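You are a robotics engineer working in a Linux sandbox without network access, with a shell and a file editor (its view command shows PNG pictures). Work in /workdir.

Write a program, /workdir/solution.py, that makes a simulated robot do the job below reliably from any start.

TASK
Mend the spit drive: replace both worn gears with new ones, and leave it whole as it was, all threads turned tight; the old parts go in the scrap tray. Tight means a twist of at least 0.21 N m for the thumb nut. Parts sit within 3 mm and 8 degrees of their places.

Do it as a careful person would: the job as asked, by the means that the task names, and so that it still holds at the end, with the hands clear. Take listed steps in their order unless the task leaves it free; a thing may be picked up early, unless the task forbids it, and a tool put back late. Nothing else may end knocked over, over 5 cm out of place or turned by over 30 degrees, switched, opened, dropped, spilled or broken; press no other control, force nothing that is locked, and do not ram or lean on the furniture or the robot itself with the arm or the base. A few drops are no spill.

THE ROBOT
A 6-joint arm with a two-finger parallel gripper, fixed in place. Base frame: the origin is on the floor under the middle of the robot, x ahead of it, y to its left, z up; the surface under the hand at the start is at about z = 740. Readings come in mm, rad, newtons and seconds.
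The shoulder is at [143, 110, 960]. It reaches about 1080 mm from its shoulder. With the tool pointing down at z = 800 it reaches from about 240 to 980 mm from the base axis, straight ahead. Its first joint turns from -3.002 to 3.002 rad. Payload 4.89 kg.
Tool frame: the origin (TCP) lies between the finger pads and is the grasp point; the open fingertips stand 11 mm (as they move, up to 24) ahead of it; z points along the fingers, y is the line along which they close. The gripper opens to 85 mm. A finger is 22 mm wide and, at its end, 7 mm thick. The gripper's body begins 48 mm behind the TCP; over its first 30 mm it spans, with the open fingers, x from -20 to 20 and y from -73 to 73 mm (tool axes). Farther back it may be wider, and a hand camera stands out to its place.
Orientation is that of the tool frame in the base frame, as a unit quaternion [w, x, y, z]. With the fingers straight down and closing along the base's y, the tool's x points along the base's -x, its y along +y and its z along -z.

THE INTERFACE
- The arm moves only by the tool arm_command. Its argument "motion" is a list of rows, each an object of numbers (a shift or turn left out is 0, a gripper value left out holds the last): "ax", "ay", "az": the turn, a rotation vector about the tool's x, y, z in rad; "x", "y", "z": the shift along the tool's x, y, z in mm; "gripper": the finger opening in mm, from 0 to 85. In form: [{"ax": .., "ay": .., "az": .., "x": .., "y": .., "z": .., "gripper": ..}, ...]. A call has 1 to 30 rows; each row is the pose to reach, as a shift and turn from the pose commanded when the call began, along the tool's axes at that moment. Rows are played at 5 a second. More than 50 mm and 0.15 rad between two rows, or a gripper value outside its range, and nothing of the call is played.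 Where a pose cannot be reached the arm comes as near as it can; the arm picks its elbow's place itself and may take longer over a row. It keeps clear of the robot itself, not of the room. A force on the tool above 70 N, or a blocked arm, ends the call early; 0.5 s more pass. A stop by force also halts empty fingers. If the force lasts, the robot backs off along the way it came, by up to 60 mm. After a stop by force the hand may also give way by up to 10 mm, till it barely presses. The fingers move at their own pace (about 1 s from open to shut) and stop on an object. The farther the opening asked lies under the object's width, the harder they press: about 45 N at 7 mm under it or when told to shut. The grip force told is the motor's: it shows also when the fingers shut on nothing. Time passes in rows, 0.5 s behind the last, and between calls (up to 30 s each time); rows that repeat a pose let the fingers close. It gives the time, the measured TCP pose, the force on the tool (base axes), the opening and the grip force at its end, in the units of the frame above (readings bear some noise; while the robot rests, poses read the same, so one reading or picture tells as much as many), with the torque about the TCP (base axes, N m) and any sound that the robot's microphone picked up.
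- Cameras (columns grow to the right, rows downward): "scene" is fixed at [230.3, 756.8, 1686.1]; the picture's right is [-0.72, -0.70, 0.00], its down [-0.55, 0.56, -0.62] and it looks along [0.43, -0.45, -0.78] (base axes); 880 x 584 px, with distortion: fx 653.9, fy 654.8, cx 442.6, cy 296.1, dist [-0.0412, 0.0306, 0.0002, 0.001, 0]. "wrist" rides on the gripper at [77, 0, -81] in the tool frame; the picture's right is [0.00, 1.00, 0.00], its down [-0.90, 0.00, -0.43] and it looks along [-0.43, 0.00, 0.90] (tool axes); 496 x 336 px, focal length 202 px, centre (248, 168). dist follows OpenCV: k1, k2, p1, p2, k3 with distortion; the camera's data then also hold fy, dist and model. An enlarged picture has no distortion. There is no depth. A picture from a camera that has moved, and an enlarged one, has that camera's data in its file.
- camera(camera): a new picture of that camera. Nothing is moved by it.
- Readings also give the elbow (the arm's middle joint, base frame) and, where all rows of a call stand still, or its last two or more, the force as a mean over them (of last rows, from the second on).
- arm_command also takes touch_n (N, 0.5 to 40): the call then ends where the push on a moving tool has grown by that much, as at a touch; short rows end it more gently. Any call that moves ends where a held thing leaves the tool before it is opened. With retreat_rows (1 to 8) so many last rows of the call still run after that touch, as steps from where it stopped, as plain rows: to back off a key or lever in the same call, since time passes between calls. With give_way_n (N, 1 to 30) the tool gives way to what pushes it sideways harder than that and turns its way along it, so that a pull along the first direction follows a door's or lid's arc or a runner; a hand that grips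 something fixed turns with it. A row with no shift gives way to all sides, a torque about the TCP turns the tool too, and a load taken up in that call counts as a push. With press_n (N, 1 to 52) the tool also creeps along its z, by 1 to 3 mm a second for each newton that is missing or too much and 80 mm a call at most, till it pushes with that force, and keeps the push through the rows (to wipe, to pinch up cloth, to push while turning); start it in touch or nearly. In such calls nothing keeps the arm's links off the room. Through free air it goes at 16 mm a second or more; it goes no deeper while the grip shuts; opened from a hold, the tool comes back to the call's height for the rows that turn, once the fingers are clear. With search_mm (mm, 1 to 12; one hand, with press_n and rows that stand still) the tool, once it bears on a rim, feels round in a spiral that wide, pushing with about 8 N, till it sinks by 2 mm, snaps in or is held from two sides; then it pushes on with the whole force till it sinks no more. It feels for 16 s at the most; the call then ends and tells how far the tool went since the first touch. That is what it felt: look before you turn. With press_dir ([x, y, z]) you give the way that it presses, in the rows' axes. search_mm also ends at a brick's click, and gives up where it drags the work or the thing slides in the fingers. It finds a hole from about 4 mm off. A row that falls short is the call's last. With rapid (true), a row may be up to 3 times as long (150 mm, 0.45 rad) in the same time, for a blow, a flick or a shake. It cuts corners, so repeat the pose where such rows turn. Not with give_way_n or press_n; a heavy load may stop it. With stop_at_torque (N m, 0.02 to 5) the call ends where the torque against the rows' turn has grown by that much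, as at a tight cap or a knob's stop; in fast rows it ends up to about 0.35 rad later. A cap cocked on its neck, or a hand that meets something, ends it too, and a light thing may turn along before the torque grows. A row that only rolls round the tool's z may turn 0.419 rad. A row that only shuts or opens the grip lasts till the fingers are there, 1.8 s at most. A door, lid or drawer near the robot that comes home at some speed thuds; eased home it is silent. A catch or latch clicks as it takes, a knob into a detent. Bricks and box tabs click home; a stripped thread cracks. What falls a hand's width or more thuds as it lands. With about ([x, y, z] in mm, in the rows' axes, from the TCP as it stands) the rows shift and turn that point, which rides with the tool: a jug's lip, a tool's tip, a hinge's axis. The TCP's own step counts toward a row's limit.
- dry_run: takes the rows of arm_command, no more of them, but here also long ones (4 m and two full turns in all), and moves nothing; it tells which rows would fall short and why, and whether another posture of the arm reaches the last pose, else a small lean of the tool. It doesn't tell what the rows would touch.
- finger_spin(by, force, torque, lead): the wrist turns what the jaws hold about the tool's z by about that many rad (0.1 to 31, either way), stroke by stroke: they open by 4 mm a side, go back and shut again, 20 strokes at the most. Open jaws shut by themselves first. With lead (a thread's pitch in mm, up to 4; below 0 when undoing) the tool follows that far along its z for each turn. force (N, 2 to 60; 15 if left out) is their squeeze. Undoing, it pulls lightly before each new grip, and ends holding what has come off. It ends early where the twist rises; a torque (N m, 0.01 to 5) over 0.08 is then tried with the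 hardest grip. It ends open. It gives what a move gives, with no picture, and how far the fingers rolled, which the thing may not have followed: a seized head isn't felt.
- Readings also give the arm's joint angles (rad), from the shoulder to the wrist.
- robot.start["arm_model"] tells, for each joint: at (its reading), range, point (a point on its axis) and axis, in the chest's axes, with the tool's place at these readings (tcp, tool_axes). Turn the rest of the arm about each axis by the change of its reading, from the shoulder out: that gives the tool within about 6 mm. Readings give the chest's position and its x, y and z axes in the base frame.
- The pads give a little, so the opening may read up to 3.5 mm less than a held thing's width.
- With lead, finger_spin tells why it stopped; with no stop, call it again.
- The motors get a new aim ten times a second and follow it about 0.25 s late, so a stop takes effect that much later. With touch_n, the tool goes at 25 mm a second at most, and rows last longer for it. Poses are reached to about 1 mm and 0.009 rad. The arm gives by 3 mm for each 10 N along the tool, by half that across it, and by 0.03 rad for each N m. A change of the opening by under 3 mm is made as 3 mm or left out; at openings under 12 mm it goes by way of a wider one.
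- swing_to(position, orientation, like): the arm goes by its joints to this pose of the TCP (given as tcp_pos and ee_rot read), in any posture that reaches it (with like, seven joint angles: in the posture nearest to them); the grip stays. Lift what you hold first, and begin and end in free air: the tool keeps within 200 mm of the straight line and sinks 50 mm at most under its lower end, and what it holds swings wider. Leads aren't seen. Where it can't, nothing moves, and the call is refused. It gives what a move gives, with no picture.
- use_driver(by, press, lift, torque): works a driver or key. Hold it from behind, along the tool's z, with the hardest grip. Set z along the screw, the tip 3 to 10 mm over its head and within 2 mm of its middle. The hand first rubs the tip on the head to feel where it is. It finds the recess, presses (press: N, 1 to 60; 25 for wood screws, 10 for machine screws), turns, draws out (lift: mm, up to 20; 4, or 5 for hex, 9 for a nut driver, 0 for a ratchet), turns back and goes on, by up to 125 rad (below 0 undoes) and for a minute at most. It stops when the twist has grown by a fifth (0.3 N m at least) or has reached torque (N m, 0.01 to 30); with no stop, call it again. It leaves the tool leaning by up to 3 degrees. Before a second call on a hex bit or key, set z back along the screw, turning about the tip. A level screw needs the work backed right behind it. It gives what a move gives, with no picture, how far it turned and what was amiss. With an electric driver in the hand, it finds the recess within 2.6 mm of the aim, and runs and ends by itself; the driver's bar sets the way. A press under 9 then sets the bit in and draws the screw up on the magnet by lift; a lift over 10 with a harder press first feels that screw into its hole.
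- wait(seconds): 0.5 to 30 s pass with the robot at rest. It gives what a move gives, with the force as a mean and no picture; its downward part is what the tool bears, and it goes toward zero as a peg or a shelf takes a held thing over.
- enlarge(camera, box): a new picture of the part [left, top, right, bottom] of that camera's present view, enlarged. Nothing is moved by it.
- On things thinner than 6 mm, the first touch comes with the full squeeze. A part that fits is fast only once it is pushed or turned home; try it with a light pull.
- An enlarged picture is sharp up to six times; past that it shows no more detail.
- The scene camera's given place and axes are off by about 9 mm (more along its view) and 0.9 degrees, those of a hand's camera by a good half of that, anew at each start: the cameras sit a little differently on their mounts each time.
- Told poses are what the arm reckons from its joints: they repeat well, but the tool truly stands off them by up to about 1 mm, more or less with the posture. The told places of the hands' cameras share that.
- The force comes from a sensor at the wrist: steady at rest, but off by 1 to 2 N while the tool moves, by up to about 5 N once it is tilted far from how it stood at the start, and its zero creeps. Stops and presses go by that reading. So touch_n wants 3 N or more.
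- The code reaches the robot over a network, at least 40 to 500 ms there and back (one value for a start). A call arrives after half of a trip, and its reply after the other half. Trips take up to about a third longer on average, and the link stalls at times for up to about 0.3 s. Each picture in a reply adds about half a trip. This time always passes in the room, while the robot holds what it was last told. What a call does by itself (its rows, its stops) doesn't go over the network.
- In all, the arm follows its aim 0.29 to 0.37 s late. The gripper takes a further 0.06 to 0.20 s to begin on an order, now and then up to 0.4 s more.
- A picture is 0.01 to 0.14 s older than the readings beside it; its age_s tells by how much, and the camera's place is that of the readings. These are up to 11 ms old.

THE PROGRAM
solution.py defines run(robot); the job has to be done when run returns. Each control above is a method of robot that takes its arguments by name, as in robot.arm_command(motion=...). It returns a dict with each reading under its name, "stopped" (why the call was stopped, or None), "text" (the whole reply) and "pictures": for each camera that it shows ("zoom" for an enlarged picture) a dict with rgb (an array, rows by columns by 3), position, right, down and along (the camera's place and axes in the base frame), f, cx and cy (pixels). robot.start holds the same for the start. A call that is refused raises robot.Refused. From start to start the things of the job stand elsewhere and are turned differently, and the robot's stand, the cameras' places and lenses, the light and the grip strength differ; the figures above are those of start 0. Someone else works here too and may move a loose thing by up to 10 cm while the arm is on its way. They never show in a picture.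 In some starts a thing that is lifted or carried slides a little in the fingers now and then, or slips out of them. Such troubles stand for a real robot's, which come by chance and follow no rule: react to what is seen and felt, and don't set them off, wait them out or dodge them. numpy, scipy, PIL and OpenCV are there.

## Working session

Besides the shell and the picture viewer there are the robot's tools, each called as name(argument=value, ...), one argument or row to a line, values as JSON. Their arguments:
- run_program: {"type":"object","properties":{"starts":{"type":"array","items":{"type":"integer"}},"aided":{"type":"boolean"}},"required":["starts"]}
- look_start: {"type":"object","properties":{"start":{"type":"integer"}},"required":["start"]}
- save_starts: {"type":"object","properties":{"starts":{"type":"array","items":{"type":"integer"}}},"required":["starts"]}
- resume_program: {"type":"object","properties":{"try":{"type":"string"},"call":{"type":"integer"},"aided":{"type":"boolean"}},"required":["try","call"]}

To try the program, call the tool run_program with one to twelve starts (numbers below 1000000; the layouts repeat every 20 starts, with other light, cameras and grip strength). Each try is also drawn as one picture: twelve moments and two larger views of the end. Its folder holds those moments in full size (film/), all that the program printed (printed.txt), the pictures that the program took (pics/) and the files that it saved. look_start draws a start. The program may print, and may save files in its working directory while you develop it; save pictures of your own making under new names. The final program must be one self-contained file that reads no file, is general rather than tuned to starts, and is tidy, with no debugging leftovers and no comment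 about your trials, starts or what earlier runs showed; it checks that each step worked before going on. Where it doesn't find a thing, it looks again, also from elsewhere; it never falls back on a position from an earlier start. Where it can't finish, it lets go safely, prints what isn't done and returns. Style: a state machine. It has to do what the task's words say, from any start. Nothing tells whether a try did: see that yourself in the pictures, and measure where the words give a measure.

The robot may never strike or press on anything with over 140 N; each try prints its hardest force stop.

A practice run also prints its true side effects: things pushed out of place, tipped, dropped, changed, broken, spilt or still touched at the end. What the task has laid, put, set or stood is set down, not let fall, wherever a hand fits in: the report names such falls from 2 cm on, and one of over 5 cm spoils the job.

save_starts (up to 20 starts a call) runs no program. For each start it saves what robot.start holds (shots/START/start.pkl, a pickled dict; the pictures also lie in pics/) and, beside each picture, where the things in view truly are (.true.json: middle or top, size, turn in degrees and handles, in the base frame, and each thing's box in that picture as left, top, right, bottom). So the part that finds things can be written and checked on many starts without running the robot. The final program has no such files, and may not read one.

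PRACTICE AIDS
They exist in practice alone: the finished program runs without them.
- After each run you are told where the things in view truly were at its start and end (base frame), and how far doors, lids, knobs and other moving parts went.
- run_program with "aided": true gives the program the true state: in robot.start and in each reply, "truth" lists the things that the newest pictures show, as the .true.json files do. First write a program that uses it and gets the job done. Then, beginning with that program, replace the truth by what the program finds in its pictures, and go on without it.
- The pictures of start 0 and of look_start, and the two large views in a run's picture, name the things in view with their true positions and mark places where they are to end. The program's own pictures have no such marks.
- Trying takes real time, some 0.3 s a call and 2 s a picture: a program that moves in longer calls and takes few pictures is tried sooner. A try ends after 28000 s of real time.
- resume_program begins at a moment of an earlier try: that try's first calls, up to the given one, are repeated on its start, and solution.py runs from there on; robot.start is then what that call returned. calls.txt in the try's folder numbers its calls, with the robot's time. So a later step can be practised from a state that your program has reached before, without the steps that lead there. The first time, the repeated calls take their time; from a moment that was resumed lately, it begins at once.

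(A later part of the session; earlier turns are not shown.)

```bash
cd /workdir; cat src/d_arm.py src/e_bench.py
```

```text
# ---------------------------------------------------------------------------- the arm

DOWN = Pose(R=np.diag([-1.0, 1.0, -1.0]))
CAMERA_SEAT = at(77, 0, -81, pitch=-25.5) @ at(yaw=90)      # the wrist camera in the tool frame
WRIST_PICTURE = np.array([496, 336])
NEAREST = 295           # how near the wrist may come to the first joint's axis
MOST_TURN = 112.5       # how far the hand may turn to either side of the heading that it faces


def hand_at(point, yaw, lean=0):
    """The tool pointing down, its camera trailing on the heading yaw, its fingers tipped ahead by lean."""
    return at(*point, yaw=yaw, pitch=-lean) @ DOWN


def hand_yaw(tool):
    return (tool @ DOWN).yaw


def backed(tool, distance):
    return tool @ at(z=-distance)


def fingertip(opening):
    """How far the fingertips stand ahead of the TCP."""
    return np.interp(opening, (16, 30, 45, 85), (24.6, 23.8, 21.9, 11.1))


def finger_boxes(opening):
    """Boxes (low corner, high corner) round the fingers and their links, in the tool frame."""
    tip, half = fingertip(opening), opening / 2
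    boxes = [((-11.5, half - 0.3, tip - 38), (11.5, half + 8, tip)),
             ((-11.5, half + 5, tip - 45), (11.5, half + 15, tip - 13)),
             ((-19, half + 2, -38), (19, half / 2 + 42, tip - 36)),
             ((-20, half / 2 + 8, -80), (20, 73, -38))]
    return boxes + [((low[0], -high[1], low[2]), (high[0], -low[1], high[2])) for low, high in boxes]


def finger_solids(tool, opening):
    return [prism(rectangle(*np.subtract(high, low)[:2], *np.add(high, low)[:2] / 2), low[2], high[2]).placed(tool)
            for low, high in finger_boxes(opening)]


@functools.lru_cache(maxsize=64)
def hand_points(opening, fine=False):
    """Points all over the fingers, the camera and the wrist, in the tool frame; if fine, dense on the fingertips."""
    points = [lifted(ring(44, 10), z) for z in range(-260, -79, 45)]
    for low, high in finger_boxes(opening) + [((45, -25, -125), (105, 25, -58))]:
        spacing = 5 if fine and high[2] > -5 else 16
        ticks = [np.linspace(a, b, 2 + int((b - a) / spacing)) for a, b in zip(low, high)]
        points.append(np.array(list(itertools.product(*ticks))))
    return np.vstack(points)


class Arm:
    """The robot's moves and readings. It keeps track of the commanded pose, which rows start from."""

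    def __init__(self, robot):
        self.robot = robot
        self.facing = 0         # the heading about which the hand turns to either side
        self.read(robot.start)
        self.aim = self.tool
        points = np.array(robot.start["arm_model"]["point"]) + robot.start["chest position"]
        sideways = np.array(robot.start["arm_model"]["axis"][1])
        upper, fore = (np.linalg.norm(np.cross(link, sideways)) for link in np.diff(points[2:5], axis=0))
        tcp = np.array(robot.start["arm_model"]["tcp"]) + robot.start["chest position"]
        self.shoulder, self.span = points[0], upper + fore
        self.offset = (points[5] - points[0]) @ sideways
        self.wrist = np.linalg.norm(np.cross(points[6] - points[5], robot.start["arm_model"]["axis"][6]))
        self.hand = np.linalg.norm(np.cross(tcp - points[5], robot.start["arm_model"]["axis"][5]))

    def read(self, reply):
        self.tool = Pose(reply["tcp_pos"], Rotation.from_quat(np.roll(reply["ee_rot"], -1)).as_matrix())
        self.width, self.text, self.stopped = reply["grip_width"], reply["text"], reply["stopped"]
        self.swing, self.push = np.degrees(reply["joint angles"][0]), reply["wrist_force"][2]

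    def spare_reach(self, tool):
        """How far a pose lies within the arm's reach, on the far side or on the near one."""
        knuckle = tool((0, 0, -self.hand)) - self.shoulder
        out = np.sqrt(max(knuckle[:2] @ knuckle[:2] - self.offset ** 2, 1))
        plane = at(yaw=heading(knuckle) - np.degrees(np.arctan2(self.offset, out))).R
        link = unit(np.cross(tool.R[:, 2], plane[:, 1]))
        stretch = np.linalg.norm(plane @ (out, 0, knuckle[2]) - self.wrist * link)
        return min(self.span - stretch, np.linalg.norm(knuckle[:2]) - NEAREST)

    def within_reach(self, tool):
        """The pose, drawn toward the middle of the arm's range until it is reached with ease."""
        middle = self.shoulder[:2] + 0.7 * self.span * unit((tool.p - self.shoulder)[:2])
        poses = [tool.shifted(*share * (middle - tool.p[:2])) for share in np.linspace(0, 1, 40)]
        return next((pose for pose in poses if self.spare_reach(pose) > 15), poses[-1])

    def reaches(self, *poses):
        """Whether the arm would get to the last pose by way of the others, as it is now posed."""
        return "fall short" not in self.robot.dry_run(motion=self.rows(poses))["text"]

    def turn_range(self):
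        """The headings that the hand may take: within its last joint's range, the camera off the far side."""
        swing = self.facing + wrap(self.swing - self.facing)
        return max(self.facing - MOST_TURN, swing - 165), min(self.facing + MOST_TURN, swing + 165)

    def between(self, start, end, step):
        """Poses from start to end, the hand turning by way of the side that it faces."""
        angles = np.array([Rotation.from_matrix((pose @ DOWN).R).as_euler("ZYX", degrees=True) for pose in (start, end)])
        angles[:, 0] = self.facing + wrap(angles[:, 0] - self.facing)
        turn = angles[1] - angles[0]
        count = int(np.ceil(max(np.linalg.norm(end.p - start.p) / step, np.linalg.norm(turn) / 7.5, 1)))
        return [at(*start.p + k / count * (end.p - start.p), *angles[0] + k / count * turn) @ DOWN
                for k in range(1, count + 1)]

    def play(self, rows, end, **options):
        """Sends rows that end at a pose; tells whether they ran through."""
        start = self.aim
        self.read(self.robot.arm_command(motion=rows, **options))
        self.aim = self.tool if self.stopped or "out of reach" in self.text else end
        if "out of reach" in self.text:
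            raise Setback("a pose was out of reach")
        if not self.stopped:
            return True
        if "by as much as was asked" in self.stopped:
            way = unit(end.p - start.p)
            self.aim = Pose(start.p + way * ((self.tool.p - start.p) @ way), start.R)
        elif "torque" not in self.stopped:
            raise Setback("the held part slipped out" if "left the tool" in self.stopped else "the arm was blocked")
        return False

    def rows(self, poses, opening=None):
        shifts = [self.aim.inverse() @ pose for pose in poses]
        fingers = {} if opening is None else {"gripper": float(opening)}
        return [dict(zip(("x", "y", "z", "ax", "ay", "az"), np.r_[shift.p, Rotation.from_matrix(shift.R).as_rotvec()].tolist()),
                     **fingers) for shift in shifts]

    def follow(self, poses, opening=None, **options):
        batches = [poses[first:first + 22] for first in range(0, len(poses), 22)]
        return all(self.play(self.rows(batch, opening), batch[-1], **options) for batch in batches)

    def move(self, *targets, step=40, opening=None):
        """Goes through free air by way of the targets, and trims the tracked pose by the reading."""
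        poses = []
        for start, end in zip((self.aim,) + targets, targets):
            poses += self.between(start, end, step) + [end]
        self.follow(poses, opening)
        error = np.r_[self.tool.p - self.aim.p, Rotation.from_matrix(self.tool.R @ self.aim.R.T).as_rotvec()]
        self.aim = self.aim.nudged(error * (0.8 if np.linalg.norm(error[:3]) > 1.5 else 0.3))

    def feel(self, target, force, slow=0, creep=1.5):
        """Goes straight to the target, creeping over the last stretch; tells whether it met something."""
        way = target.p - self.aim.p
        near = target.shifted(*-unit(way) * min(slow, np.linalg.norm(way)))
        poses = self.between(self.aim, near, 5) + (self.between(near, target, creep) if slow else [])
        return not self.follow(poses, touch_n=force)

    def grip(self, opening):
        self.play([{"gripper": float(opening)}], self.aim)

    def roll_rows(self, angle, sink, step=23):
        count = int(np.ceil(max(abs(angle) / step, abs(sink) / 0.55, 1)))
        return [{"az": float(np.radians(angle) * k / count), "z": float(sink * k / count)} for k in range(1, count + 1)]

    def roll(self, angle, sink=0, step=23, **options):
        """Turns the tool clockwise about its axis while it sinks; tells whether it ran through."""
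        return self.play(self.roll_rows(angle, sink, step), self.aim @ at(z=sink, yaw=angle), **options)

    def regrip(self, yaw, height, opening):
        """Opens the upright hand, rolls it to a heading and height, and shuts it again."""
        angle = wrap(hand_yaw(self.aim) - self.facing) - wrap(yaw - self.facing)
        sink = self.aim.p[2] - height
        rows = self.roll_rows(angle, sink)
        rows = [{"gripper": float(opening)}] + rows + [rows[-1], dict(rows[-1], gripper=0.0)]
        self.play(rows, self.aim @ at(z=sink, yaw=angle))

    def tighten(self, torque):
        """Turns what is between the fingers clockwise; tells whether the twist rose to the torque."""
        self.read(self.robot.finger_spin(by=1.2, force=25, torque=torque, lead=PITCH))
        self.aim = self.tool
        return "rose to the torque" in self.text


class Eyes:
    """The two cameras, with what has been learnt of their mounts and colours."""

    def __init__(self, robot, arm):
        self.robot, self.arm = robot, arm
        self.mounts = {"wrist": Pose(), "scene": Pose()}
        self.woods = {"wrist": None, "scene": None}
        self.slack = None       # how far the arm's readings lie off the told place of its camera

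    def scene(self):
        picture = self.robot.camera(camera="scene")["pictures"]["scene"]
        return View(picture, self.mounts["scene"], self.woods["scene"], finger_solids(self.arm.tool, self.arm.width))

    def wrist(self, point=None, radius=None):
        """A picture from the hand: the whole view, or enlarged to a radius about a point."""
        frame = None if point is None else self.frame(point, radius)
        if frame is None:
            picture = self.robot.camera(camera="wrist")["pictures"]["wrist"]
        else:
            picture = self.robot.enlarge(camera="wrist", box=frame)["pictures"]["zoom"]
        tool = told_pose(picture) @ CAMERA_SEAT.inverse()
        slack = self.arm.tool.p - tool.p
        self.slack = slack if self.slack is None else self.slack + 0.2 * (slack - self.slack)
        tool = tool.shifted(*self.slack)
        view = View(dict(picture, position=picture["position"] + self.slack), self.mounts["wrist"],
                    self.woods["wrist"], finger_solids(tool, self.arm.width))
        view.tool = tool
        return view

    def frame(self, point, radius):
        """The part of the hand's picture that shows a radius about a point; None if that is most of it."""
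        lens = self.robot.start["pictures"]["wrist"]
        local = (self.arm.tool @ CAMERA_SEAT @ self.mounts["wrist"]).inverse()(point)
        half = WRIST_PICTURE / 2 * max(lens["f"] * radius / max(local[2], 1) / (WRIST_PICTURE[1] / 2), 1 / 6)
        if half[1] > 0.45 * WRIST_PICTURE[1]:
            return None
        middle = np.clip(local[:2] / local[2] * lens["f"] + (lens["cx"], lens["cy"]), half, WRIST_PICTURE - half)
        return [int(round(edge)) for edge in np.r_[middle - half, middle + half]]


# ---------------------------------------------------------------------------- planning

HOVER = 45              # how far back from its grip the hand looks at a part
PLAY = 14               # how much wider than a part the fingers open
TIGHT_PLAY = 9          # the same for a part that has fallen among other things
MOST_LEAN = 62          # how far off the vertical the hand may point
CAMERA_LEAN = 37        # the same with its camera underneath
PINCHES = ((0, 9), (0, 5), (5, 5), (-5, 5), (8, 3), (-8, 3))    # places on a pad: across it, and back from its tip


def awkwardness(up):
    """By how much the hand leans too far, given the vertical in the axes of a hand that points down."""
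    return np.maximum(angle_between(up, UP) - MOST_LEAN, 0) + np.maximum(90 - CAMERA_LEAN - angle_between(up, (1, 0, 0)), 0)


class Bench:
    """What is known of the table and the things on it, and the grips, places and ways planned from that."""

    def __init__(self, arm):
        self.arm = arm
        self.table = TABLE
        self.drive = None       # the drive's frame
        self.front = None       # the same place, with the robot toward -y
        self.views = []         # pictures of the table as it was found
        self.leaflet = self.tray = self.crank = self.cover = self.held = None
        self.nuts, self.worn, self.new = [], [], []
        self.blocked = []       # places on the table that turned out not to be free
        self.chance = np.random.default_rng(0)

    def set_drive(self, drive):
        self.drive = drive.level().at_height(self.table)
        behind = self.drive.inverse()(self.arm.shoulder)[1] > 0
        self.front = self.drive @ at(yaw=180 * behind)
        self.arm.facing = wrap(self.front.yaw + 90)

    def parts(self):
        return [part for part in [self.crank, self.cover] + self.nuts + self.worn + self.new if part]

    def obstacles(self, but=None, fine=False):
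        solids = placed(DRIVE_DETAIL if fine else DRIVE_BULK, self.drive)
        solids += placed(LEAFLET_BULK, self.leaflet) if self.leaflet else []
        solids += placed(TRAY_DETAIL if fine else TRAY_BULK, self.tray) if self.tray else []
        for part in self.parts():
            if part is not but and part is not self.held and not part.lost:
                solids += placed(GEAR_BULK if part in self.new + self.worn else part.model.solids, part.pose)
        return solids

    def table_top(self, rise=0):
        return Solid(UP[None], np.array([self.table + rise]))

    def over(self, x, y, z):
        """The hand, square and pointing down, over a place in front of the drive."""
        return self.arm.within_reach(hand_at(self.front((x, y, z)), self.arm.facing))

    def mounted(self, part, pose=None):
        """Whether a part is on its pin, stud or shafts, though maybe not all the way down."""
        pose = pose or part.pose
        return part.seat is not None and apart(pose, part.seat) < 6 and pose.tilt < 15

    def seated(self, part):
        square = part.model.round or abs(wrap(part.pose.yaw - part.seat.yaw)) < 6
        return apart(part.pose, part.seat) < 2.5 and part.pose.p[2] < part.seat.p[2] + 1.8 and part.pose.tilt < 5 and square

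    def in_tray(self, part):
        x, y, z = self.tray.inverse()(part.pose(part.model.middle))
        return abs(x) < 58 and abs(y) < 43 and z < 28

    def stands(self, part):
        """Whether a part can be taken by its usual grip: from its place in the drive, or upright from the table."""
        model, mounted = part.model, self.mounted(part)
        if not mounted and (angle_between(model.upright, part.pose.R[2]) > 8 or model.lowest(part.pose) > self.table + 3):
            return False
        tool = self.plan_grip(part)
        if not model.round and abs(wrap(hand_yaw(part.seat @ part.pose.inverse() @ tool) - self.arm.facing)) > 100:
            return False
        return mounted or (self.room(tool, model.width + PLAY, self.obstacles(part)) > 2 and self.arm.spare_reach(tool) > 0)

    def resting(self, model, pose):
        """How a part stands on the table at a pose's place and heading."""
        standing = at(*pose.p, pose.yaw) @ Pose(R=turn_between(model.upright, UP))
        return standing.shifted(z=self.table - model.lowest(standing))

    def room(self, tool, opening, solids, fine=False):
        """How near the open hand comes to the solids on its way in to a pose."""
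        points = hand_points(opening, fine)
        return clearance(np.vstack([backed(tool, way)(points) for way in (0, 20, HOVER)]), solids)

    def plan_way(self, target, opening):
        """The lowest clear route for the hand, and what it holds, to a pose."""
        arm, solids = self.arm, self.obstacles() + [self.table_top()]
        points = hand_points(round(opening))
        if self.held:
            points = np.vstack([points, self.held.grip(self.held.model.surface)])
        need = min(10, clearance(arm.aim(points), solids) - 1, clearance(target(points), solids) - 1)

        def room(route):
            poses = [pose for leg in zip((arm.aim,) + route, route) for pose in arm.between(*leg, 25)]
            return min(clearance(np.vstack([pose(points) for pose in poses]), solids),
                       min(arm.spare_reach(pose) for pose in poses) + 10)

        heights = max(arm.aim.p[2], target.p[2]) + np.array([0, 20, 45, 80, 130])
        detour = self.over(0, -120, 130)
        routes = [(target,)] + [(arm.aim.at_height(z), target.at_height(z), target) for z in heights]
        routes += [(arm.aim.at_height(z), detour.at_height(z), target.at_height(z), target) for z in heights]
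        return next((route for route in routes if room(route) >= need), None) or max(routes, key=room)

    def plan_grip(self, part, yaw=None):
        """The tool's pose for a part's usual grip: clear of its neighbours, leaning only to gain reach."""
        model, facing = part.model, self.arm.facing

        def tool_at(yaw, lean):
            slant = np.sin(np.radians(lean))
            tips = part.pose @ at(*model.grip, yaw - part.pose.yaw) @ at(11 * slant, 0, 11 * slant)
            return backed(tips @ hand_at((0, 0, 0), 0, lean), fingertip(model.width))

        if not model.round:
            return tool_at(facing + wrap(part.pose.yaw + 90 - facing, 180), 0)
        if yaw is not None or self.mounted(part):
            return tool_at(facing if yaw is None else yaw, 0)
        solids = self.obstacles(part)

        def cost(option):
            tool = tool_at(*option)
            spare = min(self.arm.spare_reach(tool.shifted(z=z)) for z in (0, HOVER))
            return (20 * max(0, 12 - self.room(tool, model.width + PLAY, solids)) + 30 * max(0, 10 - spare)
                    + option[1] + abs(option[0] - facing) / 10)

        if cost((facing, 0)) == 0:
            return tool_at(facing, 0)
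        return tool_at(*min(itertools.product(facing + np.arange(-90, 91, 15), range(0, CAMERA_LEAN, 6)), key=cost))

    def pinches(self, part):
        """All the ways to pinch a part as it lies: their cost, its pose in the tool frame, and its width there."""
        model = part.model
        for middle, width, headings in model.holds:
            fingers = finger_solids(Pose(), width + 3) + finger_solids(Pose(), width + TIGHT_PLAY)
            for closing, approach in itertools.product(headings, range(0, 360, 10)):
                pads = hand_at(middle, closing - 90, approach)
                hand = part.pose @ pads @ DOWN
                if awkwardness(hand.R[2]) > 0 or abs(wrap(hand.yaw - self.arm.facing)) > MOST_TURN:
                    continue
                for across, depth in PINCHES:
                    grip = (pads @ at(across, 0, depth - fingertip(width))).inverse()
                    body = grip(model.edges[:, :3])
                    if body[:, 2].min() > -42 and clearance(body, fingers) > 0.5:
                        yield hand.tilt / 2 + 3 * abs(across) + 3 * (9 - depth), grip, width

    def plan_rescue(self, part):
        """The tool's pose and the width for picking up a tumbled part so that it can be set down nearer upright."""
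        solids, options = self.obstacles(part, fine=True) + [self.table_top(-1.3)], []
        for cost, grip, width in self.pinches(part):
            rest_cost, regrips, _ = self.plan_rest(part, grip, width)
            futile = regrips > 0 and regrips >= part.model.nearest_rest(part.pose)[1]
            options.append((cost + rest_cost + 150 * futile + self.chance.uniform(0, 15), part.pose @ grip.inverse(), width))
        best, least = None, np.inf
        for cost, tool, width in sorted(options, key=lambda option: option[0]):
            if cost >= least:
                break
            if min(self.arm.spare_reach(pose) for pose in (tool, backed(tool, HOVER), tool.shifted(z=60))) > 5:
                room = self.room(tool, width + TIGHT_PLAY, solids, fine=True)
                cost += 25 * max(0, 2.5 - room) + 150 * max(0, -room)
                if cost < least and self.arm.reaches(self.over(0, -120, 130), tool):
                    best, least = (tool, width), cost
        if best is None:
            raise Setback(f"the {part.name} cannot be reached")
        return best

    def plan_rest(self, part, grip, width):
        """The best way to set down a part held so: its cost, the regrips still to go, and its pose over the origin."""
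        model, facing, held = part.model, self.arm.facing, DOWN @ grip
        ups, regrips, leeways = (np.repeat(column, 4, axis=0) for column in zip(*model.rests))
        ups = ups @ held.R.T
        tipping = np.minimum(leeways * np.tile(np.linspace(0, 1, 4), len(model.rests)), angle_between(ups, UP))
        leans = angle_between(ups, UP) - tipping
        ups = np.column_stack([unit(ups[:, :2]) * np.sin(np.radians(leans))[:, None], np.cos(np.radians(leans))])
        falls = (held(model.edges[:, :3]) @ ups.T).min(axis=0) - (DOWN(hand_points(width + PLAY)) @ ups.T).min(axis=0)
        costs = 100 * regrips + 1.5 * tipping + leans / 2 + 50 * awkwardness(ups) + 15 * np.maximum(falls + 1, 0)
        best = costs.argmin()
        hand = Pose(R=turn_between(ups[best], UP))
        wanted = 0 if model.round or regrips[best] else wrap(hand.yaw + part.seat.yaw - (hand @ held).yaw - facing)
        pose = at(yaw=facing + np.clip(wanted, -95, 95) - hand.yaw) @ hand @ held
        return costs[best] + max(0, abs(wanted) - 90), regrips[best], Pose((0, 0, pose.p[2] - model.lowest(pose)), pose.R)

    def free_spot(self, part, taken=()):
        """The nearest pose on bare table for the part as it is held, with room for the hand and to grip the others."""
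        model, hand = part.model, hand_points(part.width + PLAY)
        solids = self.obstacles(part) + self.blocked + list(taken)
        gears = [solid for gear in self.new if gear is not part for solid in placed(GEAR_BULK, gear.pose)]
        _, regrips, attitude = self.plan_rest(part, part.grip, part.width)
        start = self.front.inverse()(part.pose.p)
        places = itertools.product(range(-380, 381, 20), range(-310, -60, 20), (0, -25, 25, -55, 55))
        places = sorted(places, key=lambda place: np.hypot(*place[:2] - start[:2]) + 4 * abs(place[2]) + 2 * max(0, -240 - place[1]))
        for margin in (110, 70, 35, 15)[0 if regrips else 2:]:
            for x, y, turn in places:
                pose = at(*self.front((x, y, 0)), turn) @ attitude
                tool, body = pose @ part.grip.inverse(), pose(model.surface)
                if (clearance(body, solids) > margin and clearance(body, gears) > min(1.5 * margin, margin + 20)
                        and self.arm.spare_reach(hand_at(pose(model.grip) + 90 * UP, 0)) > max(40, margin)
                        and min(self.arm.spare_reach(tool), self.arm.spare_reach(backed(tool, HOVER))) > 20
                        and abs(wrap(hand_yaw(tool) - self.arm.facing)) < MOST_TURN and clearance(tool(hand), solids) > 10
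                        and self.bare(pose, model) and self.arm.reaches(self.over(0, -120, 130), tool)):
                    return pose
        raise Setback(f"there is no room to set the {part.name} down")

    def wood(self, points):
        """For each point, whether it showed as bare table at the outset."""
        return np.max([view.has("wood", points) for view in self.views], axis=0)

    def bare(self, pose, model):
        return self.wood(lifted(pose(np.vstack([model.surface, model.surround]))[:, :2], self.table)).mean() > 0.97

    def tray_spot(self, gear):
        """Where a worn gear is to stand in the tray, clear of the other one."""
        others = [other.pose(other.model.middle) for other in self.worn if other is not gear and self.in_tray(other)]
        places = [self.tray((side * x, y, TRAY_FLOOR)) for x, y in ((27, 0), (38, 20), (38, -20)) for side in (1, -1)]
        place = max(places, key=lambda place: min([47] + [np.linalg.norm((place - other)[:2]) for other in others]))
        return at(*place, (self.arm.aim @ gear.grip).yaw)
```

```bash
cd /workdir; cat src/f_worker.py
```

```text
# ---------------------------------------------------------------------------- looking and handling

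TIGHT = 0.45            # N m for the thumb nuts, well over the 0.21 that they need
LOOKOUTS = ((-230, -150), (170, -150), (-30, -270), (-400, -80), (350, -80), (-80, -30))


class Worker(Bench):
    """The skills that the job is made of. Each checks its own work and raises Setback if that failed."""

    def __init__(self, robot):
        super().__init__(Arm(robot))
        self.robot = robot
        self.eyes = Eyes(robot, self.arm)

    # ------------------------------------------------------------------ looking

    def overview(self, x, y):
        tool = self.over(x, y, 285)
        self.arm.move(self.arm.aim.at_height(max(self.arm.aim.p[2], tool.p[2])), tool, opening=85)
        return self.eyes.wrist()

    def look_from(self, point, height, turn=0, opening=None):
        """Brings the hand over a point, so far above the table."""
        self.travel(self.arm.within_reach(hand_at((*point[:2], self.table + height), self.arm.facing + turn)), opening)

    def align_scene(self, views):
        """Corrects the scene camera's pose so that it sees the drive where it is."""
        seen = next(filter(None, (sight_drive(view, self.drive, 60) for view in views)), self.drive)
        self.eyes.mounts["scene"] = views[0].told.inverse() @ self.drive @ seen.inverse() @ views[0].told
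        self.eyes.woods["scene"] = views[0].wood
        for view in views:
            view.camera = view.told @ self.eyes.mounts["scene"]

    def sight_leaflet(self):
        starts = [seen.pose.at_height(self.table) for view in self.views[-3:]
                  for seen in sightings(view, LEAFLET, self.front @ at(y=220), 350, 10, 25, UPRIGHT, keep=2)]
        best = max((refine(self.views, LEAFLET, pose, FLAT, 8) for pose in starts), key=lambda seen: seen.fit, default=None)
        return best.pose if best and best.good(0.3, 0.2) else None

    def on_table(self, views, model, step, fit, around=None, span=620):
        """The poses in which the views show such a thing standing on the table, the surest first."""
        found = []
        for view in views:
            for seen in sightings(view, model, around or self.front, span, step, keep=4):
                amid_wood = view.has("wood", seen.pose(model.surround)).mean()
                if seen.good(fit, 0.5) and amid_wood > 0.25 and self.arm.spare_reach(hand_at(seen.pose.p, 0)) > -250:
                    found.append((seen.fit * seen.shown + 0.3 * amid_wood + 0.3 * bool(view.tool), seen.pose))
        poses = []
        for _, pose in sorted(found, key=lambda entry: -entry[0]):
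            if all(apart(pose, other) > 1.5 * model.radius for other in poses):
                poses.append(pose)
        return poses

    def sight_tray(self):
        for height in (150, 280):
            self.look_from(self.tray.p, height)
            poses = self.on_table([self.eyes.wrist()], TRAY, 4, 0.5, self.tray, 170)
            if poses:
                carried = at(*poses[0].p, self.tray.yaw + wrap(poses[0].yaw - self.tray.yaw, 180))
                for gear in self.worn:
                    if gear is not self.held and self.in_tray(gear):
                        gear.pose = carried @ self.tray.inverse() @ gear.pose
                self.tray = carried
                return
        raise Setback("the tray does not show")

    def possible(self, part, pose):
        """Whether a part may lie at a pose, for all that is known to be elsewhere."""
        return self.mounted(part, pose) or clearance(pose(part.model.middle), self.obstacles(part, fine=True)) > 0

    def accept(self, part, seen, fit):
        if seen.good(fit) and self.possible(part, seen.pose):
            part.pose, part.lost = seen.pose, False
            return True
        return False

    def inspect(self, part, span=12):
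        """Takes a close picture of a part from where the hand is; tells whether it shows there."""
        model = part.model
        view = self.eyes.wrist(part.pose(model.middle), 1.15 * model.radius + span)
        freedom = (10, 10, 10, 5, 5, 30) if part.off and self.mounted(part) else (30, 30, 1, 4, 4, 30) if model is CRANK else FLAT
        seen = sightings(view, model, part.pose, span, 1 + model.radius / 60, 6 if model is COVER else 25, freedom, keep=2)
        return bool(seen) and self.accept(part, seen[0], 0.45)

    def examine(self, part, point):
        """Looks closely at a point from two sides; tells whether the part lies there, whichever way up."""
        model, views, guesses = part.model, [], []
        for turn in (20, -20) if model is COVER else (38, -38):
            self.look_from(point, max(110, point[2] - self.table + 75) + model.radius * (1 if model is COVER else 0.5), turn, 85)
            views.append(self.eyes.wrist(point, np.linalg.norm(model.surface - model.heart, axis=1).max() + 25))
            if not guesses:
                starts = views[0].search_cover(part.pose.yaw) if model is COVER else views[0].search_attitudes(model, point, 25)
                fits = [refine(views, model, pose, LOOSE, 3.5) for pose in starts]
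                guesses = distinct(model, [seen for seen in fits if self.possible(part, seen.pose)], 6)
                if not guesses or not guesses[0].good(0.4, 0.2):
                    return False
        seen = fit_anyhow(views, model, [guess.pose for guess in guesses], self.table)
        if model.lowest(seen.pose) < self.table + 2:
            seen.pose = seen.pose.shifted(z=self.table - model.lowest(seen.pose))
        return max(view.colour_shares(model, seen.pose)[0] for view in views) > 0.5 and self.accept(part, seen, 0.45)

    def spots(self, view, part):
        """Points at which a picture shows a patch of a part's colour that nothing known explains, the likeliest first."""
        model, eye, cell = part.model, view.camera.p, 4
        ticks = np.arange(-440, 441, cell)
        grid = lifted(np.stack(np.meshgrid(ticks, ticks), axis=-1).reshape(-1, 2) + eye[:2], self.table + 10)

        def blurred(values, width):
            return cv2.GaussianBlur(values.astype(np.float32).reshape(len(ticks), -1), (0, 0), width / cell).ravel()

        def hidden(solids):
            return blurred(np.any([solid.hides(grid, eye) for solid in solids] + [grid[:, 2] < 0], axis=0), 3) > 0.15

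        known = placed(LEAFLET_BULK, self.leaflet) if self.leaflet else []
        known += [solid for other in self.parts() if other not in (part, self.cover) and not other.lost
                  for solid in placed(GEAR_BULK if other in self.new + self.worn else other.model.solids, other.pose)]
        bulk = hidden(placed(DRIVE_BULK[::2], self.drive) + placed(TRAY_BULK, self.tray))
        on_table = blurred(blurred(self.wood(grid - 10 * UP), 40) > 0.1, 40) > 0.95
        tint = view.has(model.probes[0][0], grid)
        weight = view.shows(grid) * ~hidden(known) * np.where(bulk, 0.5, on_table)
        size = max(6, 0.6 * model.probes[0][1].std(axis=0).max())
        scores = blurred(tint * weight, size) - 0.9 * blurred(tint * weight, 3.5 * size)
        scores *= 0.5 + 0.5 * np.exp(-np.linalg.norm((grid - part.pose.p)[:, :2], axis=1) / 150)
        points, solids = [], self.obstacles(part, fine=True) + [self.table_top()]
        while len(points) < 3 and scores.max() > 0.15:
            peak = grid[scores.argmax()]
            scores[np.linalg.norm(grid - peak, axis=1) < 20 + model.radius] = 0
            ray = peak + np.arange(90, -1, -3)[:, None] * unit(eye - peak)
            points.append(ray[np.argmax(np.min([solid.distance(ray) for solid in solids], axis=0) < 10.5)])
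        return points

    def hunt(self, part):
        """Looks for a part round its last place, then all over the table."""
        model, tried = part.model, []
        for point, height in [(part.pose.p, 170 + 0.7 * model.radius)] + [(self.front((*place, 0)), 285) for place in LOOKOUTS]:
            self.look_from(point, height, opening=85)
            view = self.eyes.wrist()
            standing = self.on_table([view], model, 3, 0.55, self.resting(model, at(*point)), 400) if model.round else []
            for spot in [pose(model.heart) for pose in standing] + self.spots(view, part):
                new = all(np.linalg.norm(spot - other) > 20 for other in tried)
                if new and clearance(spot, self.obstacles(part, fine=True)) > 0 and self.arm.spare_reach(hand_at(spot, 0)) > -200:
                    tried.append(spot)
                    if self.examine(part, spot):
                        return
        raise Setback(f"the {part.name} is nowhere to be seen")

    def locate(self, part):
        """Brings the open hand over a part and measures its pose; hunts for it and sets it upright if need be."""
        for _ in range(10):
            if part.lost:
                self.hunt(part)
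            if part in self.worn and self.in_tray(part):
                return
            if not self.stands(part):
                self.set_upright(part)
                continue
            before = part.pose = part.pose if self.mounted(part) else self.resting(part.model, part.pose)
            self.travel(backed(self.plan_grip(part), HOVER), part.model.width + PLAY)
            part.lost = not self.inspect(part)
            if not part.lost and apart(before, part.pose) < 8:
                return
        raise Setback(f"the {part.name} does not get to stand in view")

    def sight_held(self, part):
        """Measures how a part sits in the fingers."""
        model = part.model
        view = self.eyes.wrist((self.arm.tool @ part.grip)(model.middle), 1.15 * model.radius + 6)
        seen = sightings(view, model, view.tool @ part.grip, 4, 1, 3 if model is COVER else 15, FREE, keep=2)
        if not seen or not seen[0].good(0.5, 0.15):
            raise Setback(f"the {part.name} has shifted in the fingers")
        part.grip = view.tool.inverse() @ seen[0].pose

    def confirm_seated(self, part):
        part.pose = part.seat
        part.lost = not self.inspect(part, 6)
        if part.lost or not self.seated(part):
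            raise Setback(f"the {part.name} does not sit in its place")

    def meshing_phase(self, pin):
        """The heading of an idler's teeth that suits both spit gears next to a pin; turns one if they differ."""
        along = self.drive.inverse()(pin.p)[0]
        for _ in range(3):
            self.look_from(pin.p, 110, opening=45)
            view, spits = self.eyes.wrist(pin.p, 52), []
            for x in sorted(SPITS, key=lambda x: abs(x - along))[:2]:
                seen = sightings(view, SPIT_GEAR, self.drive @ at(x, 0, GEAR_SEAT), 2, 1, keep=1)
                if not seen or not seen[0].good(0.5):
                    raise Setback("a spit gear does not show")
                spits.append(seen[0].pose)
            spits.sort(key=lambda spit: -abs(wrap(spit.yaw - self.drive.yaw, 22.5)))
            phases = [15 - wrap(spit.yaw - self.drive.yaw, 22.5) * 16 / 12 for spit in spits]
            mismatch = wrap(phases[0] - phases[1], 30)
            if abs(mismatch) < 6:
                return self.drive.yaw + phases[1] + mismatch / 2
            self.turn_spit(spits[0], mismatch * 12 / 16)
        raise Setback("the spit gears' teeth do not line up")

    # ------------------------------------------------------------------ picking and placing

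    def travel(self, target, opening=None):
        self.arm.move(*self.plan_way(target, max(self.arm.width, opening or 0)), opening=opening)
        if self.held:
            self.confirm_hold(self.held)

    def grasp(self, part, tool=None, width=None):
        """Moves the open fingers in round a part and shuts them; by its usual grip unless another is given."""
        tool, part.width = tool or self.plan_grip(part), width or part.model.width
        self.arm.move(backed(tool, HOVER), backed(tool, 24), step=15)
        if self.arm.feel(tool, 6, slow=12 if width else 0) and np.linalg.norm(self.arm.aim.p - tool.p) > 2.5:
            raise Setback(f"the fingers met something on their way to the {part.name}")
        self.arm.grip(0)
        part.grip = self.arm.aim.inverse() @ part.pose
        self.confirm_hold(part)

    def holding(self):
        return self.held is not None and abs(self.arm.width - self.held.width) <= 3

    def confirm_hold(self, part):
        self.held = part
        if not self.holding():
            raise Setback(f"the {part.name} is not in the fingers")

    def lift(self, part, height):
        """Lifts the held part straight up: gently, except for the crank, whose push fit takes a firm pull."""
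        part.off, top = True, self.arm.aim.shifted(z=height)
        if part is self.crank and self.mounted(part):
            self.arm.follow(self.arm.between(self.arm.aim, top, 6))
        elif self.arm.feel(top, 20):
            raise Setback(f"the {part.name} is caught")
        self.confirm_hold(part)

    def fetch(self, part):
        """Picks up a located part with an upright grip; a far one is first set down nearer."""
        for _ in range(2):
            self.grasp(part)
            self.lift(part, 45 if self.mounted(part) else 25)
            if (part.grip.inverse() @ DOWN).tilt < 3:
                return
            self.park(part)
            self.locate(part)
        raise Setback(f"the {part.name} cannot be gripped upright")

    def set_upright(self, part):
        """Picks up a part that has tumbled or is hemmed in, and sets it down upright or a step nearer to that."""
        tool, width = self.plan_rescue(part)
        self.travel(backed(tool, HOVER), width + TIGHT_PLAY)
        part.lost = True
        self.grasp(part, tool, width)
        self.lift(part, 50)
        self.park(part)
        part.lost = True

    def park(self, part):
        """Sets the held part down on the table, keeping a place free for the cover."""
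        cover, taken = self.cover, []
        if not cover.off:
            cover.grip, cover.width = self.plan_grip(cover).inverse() @ cover.pose, COVER.width
            taken = placed(COVER.solids, self.free_spot(cover))
        part.pose = self.arm.aim @ part.grip
        for _ in range(3):
            pose = self.free_spot(part, taken)
            if self.set_down(part, pose):
                part.lost = not self.stands(part)
                return
            self.blocked.append(prism(ring(20, 8), 0, 20).placed(at(*pose.p[:2], self.table)))
        raise Setback(f"things are in the way of the {part.name}")

    def put_in_tray(self, gear):
        self.sight_tray()
        if not self.set_down(gear, self.tray_spot(gear)):
            raise Setback("something is in the way in the tray")
        self.sight_tray()
        gear.lost = not self.inspect(gear)
        if gear.lost or not self.in_tray(gear):
            raise Setback("the worn gear does not lie in the tray")

    def set_down(self, part, pose):
        """Lowers the held part until it stands and lets go; tells whether the way down was free."""
        tool = pose @ part.grip.inverse()
        self.travel(tool.shifted(z=40))
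        self.arm.feel(tool.shifted(z=-8), 4, slow=13)
        if self.arm.tool.p[2] > tool.p[2] + 9:
            self.arm.move(tool.shifted(z=50))
            return False
        self.let_go(part)
        part.pose = pose
        return True

    def let_go(self, part):
        part.pose, self.held = self.arm.aim @ part.grip, None
        self.arm.grip(part.width + PLAY)
        self.arm.move(backed(self.arm.aim, HOVER), step=15)

    # ------------------------------------------------------------------ fitting

    def insert(self, part, goal, height, force, short=1.5):
        """Lowers the held part onto its pins from a height, trying about if it stops short of the goal."""
        def tool_for(pose):
            tool = pose @ part.grip.inverse()
            if not part.model.round:
                return tool
            off_square = wrap(hand_yaw(tool) - self.arm.facing)
            return pose @ at(yaw=wrap(off_square, part.model.period) - off_square) @ part.grip.inverse()

        self.travel(tool_for(goal).shifted(z=height + 8))
        self.sight_held(part)
        self.arm.move(tool_for(goal).shifted(z=height), tool_for(goal).shifted(z=26 if part is self.cover else 18), step=10)
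        for x, y, turn in ((0, 0, 0), (0, 0, 4), (0, 0, -4), (1.2, 0, 0), (-1.2, 0, 0), (0, 1.2, 0), (0, -1.2, 0)):
            if turn and part.model is not NEW_GEAR:
                continue
            tool = tool_for(goal) @ part.grip @ at(x, y, 0, turn) @ part.grip.inverse()
            if x or y or turn:
                self.arm.move(tool.at_height(self.arm.aim.p[2] + 4), step=5)
            self.arm.feel(tool.shifted(z=-1.2), force, slow=30, creep=2)
            self.confirm_hold(part)
            if self.arm.tool.p[2] < tool.p[2] + short:
                return
        self.arm.move(tool_for(goal).shifted(z=height + 8), step=10)
        raise Setback(f"the {part.name} does not go down to its place")

    def turn_spit(self, spit, angle):
        """Turns a spit gear anticlockwise by its shaft."""
        shaft = Part("spit gear", SPIT_GEAR, spit, seat=spit)
        self.grasp(shaft)
        self.held = None
        self.arm.roll(-angle, step=3)
        self.let_go(shaft)

    def nut_grip(self, nut, rise):
        """Where the TCP holds a nut that stands so far above its seat."""
        return nut.seat.p + (0, 0, rise + NUT.grip[2] + fingertip(NUT.width))

    def stroke_from(self, nut, yaw, rise):
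        self.arm.regrip(yaw, self.nut_grip(nut, rise)[2], NUT.width + 9)
        if abs(self.arm.width - NUT.width) > 3:
            raise Setback("the thumb nut is not in the fingers")

    def straddle(self, nut):
        """Brings the open fingers round a nut on its stud, centred on the stud."""
        tool = hand_at(self.nut_grip(nut, 3), hand_yaw(self.arm.aim))
        self.arm.grip(NUT.width + PLAY)
        self.arm.move(tool.at_height(max(self.arm.aim.p[2], tool.p[2])), step=15)
        if self.arm.feel(tool, 6):
            raise Setback("the fingers met something over the thumb nut")

    def unscrew(self, nut):
        """Turns a nut back stroke by stroke until a light pull lifts it; ends holding it."""
        turns, nut.width = 5 * nut.off, NUT.width
        self.straddle(nut)
        nut.off = True
        low, high = self.arm.turn_range()
        while turns < 14:
            self.stroke_from(nut, low, min(turns * PITCH, THREAD_START - NUT_SEAT))
            self.arm.roll(low - high, (low - high) / 360 * PITCH - 0.3)
            turns += (high - low) / 360
            nut.grip = self.arm.aim.inverse() @ nut.seat.shifted(z=min(turns * PITCH, THREAD_START - NUT_SEAT))
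            if turns > 5 and not self.arm.feel(self.arm.aim.shifted(z=5), 5, slow=5, creep=1):
                return self.confirm_hold(nut)
        raise Setback("the thumb nut does not come off")

    def screw_on(self, nut):
        """Runs a nut down stroke by stroke, then tightens it."""
        self.straddle(nut)
        low, high = self.arm.turn_range()
        for stroke in range(22):
            self.stroke_from(nut, high, 2)
            step = 23 if (stroke + 1) * (high - low) < 5.7 * 360 else 12
            if self.arm.roll(high - low, (high - low) / 360 * PITCH + 0.7, step, stop_at_torque=0.12):
                continue
            self.stroke_from(nut, self.arm.facing + 30 + wrap(hand_yaw(self.arm.aim) - self.arm.facing - 30, 45), 1)
            tight = self.arm.tighten(TIGHT)
            self.arm.grip(NUT.width + PLAY)
            if tight:
                return self.arm.move(hand_at(self.nut_grip(nut, HOVER), hand_yaw(self.arm.aim)), step=15)
            self.straddle(nut)
        raise Setback("the thumb nut does not get tight")

    def press_home(self, crank):
        """Pushes on the crank's hub with shut fingers, harder each time, until it snaps in."""
        home = hand_at(crank.seat((0, 0, 18 + fingertip(0))), hand_yaw(self.plan_grip(crank)))
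        self.arm.move(home.shifted(z=30), step=15)
        self.arm.grip(0)
        self.arm.move(home.shifted(z=10), step=10)
        for depth in range(6, 27, 4):
            self.arm.follow(self.arm.between(self.arm.aim, home.shifted(z=-depth), 1.5))
            if "snap" in self.arm.text or self.arm.push > 48:
                break
        self.arm.move(home.shifted(z=35), step=10)
        self.arm.grip(CRANK.width + PLAY)

    # ------------------------------------------------------------------ getting out of trouble

    def recover(self):
        """Empties the hand, by setting down what it holds, and lifts it clear."""
        for attempt in range(4):
            try:
                part = self.held
                if self.holding() and attempt >= 2:
                    self.arm.feel(self.arm.aim.at_height(self.table), 4)
                elif self.holding() and not self.arm.feel(self.arm.aim.shifted(z=20), 15):
                    self.park(part)
                if self.held:
                    part.pose, part.lost, self.held = self.arm.aim @ part.grip, True, None
                self.arm.grip(np.clip(self.arm.width + 10, 30, 85))
                self.arm.move(self.arm.aim.at_height(max(self.arm.aim.p[2], self.table + 130)), step=15)
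                return
            except (Setback, self.robot.Refused):
                continue

    def stand_back(self):
        if self.front:
            try:
                self.travel(self.over(0, -200, 260))
            except (Setback, self.robot.Refused) as why:
                print(f"Could not stand back: {why}")
```

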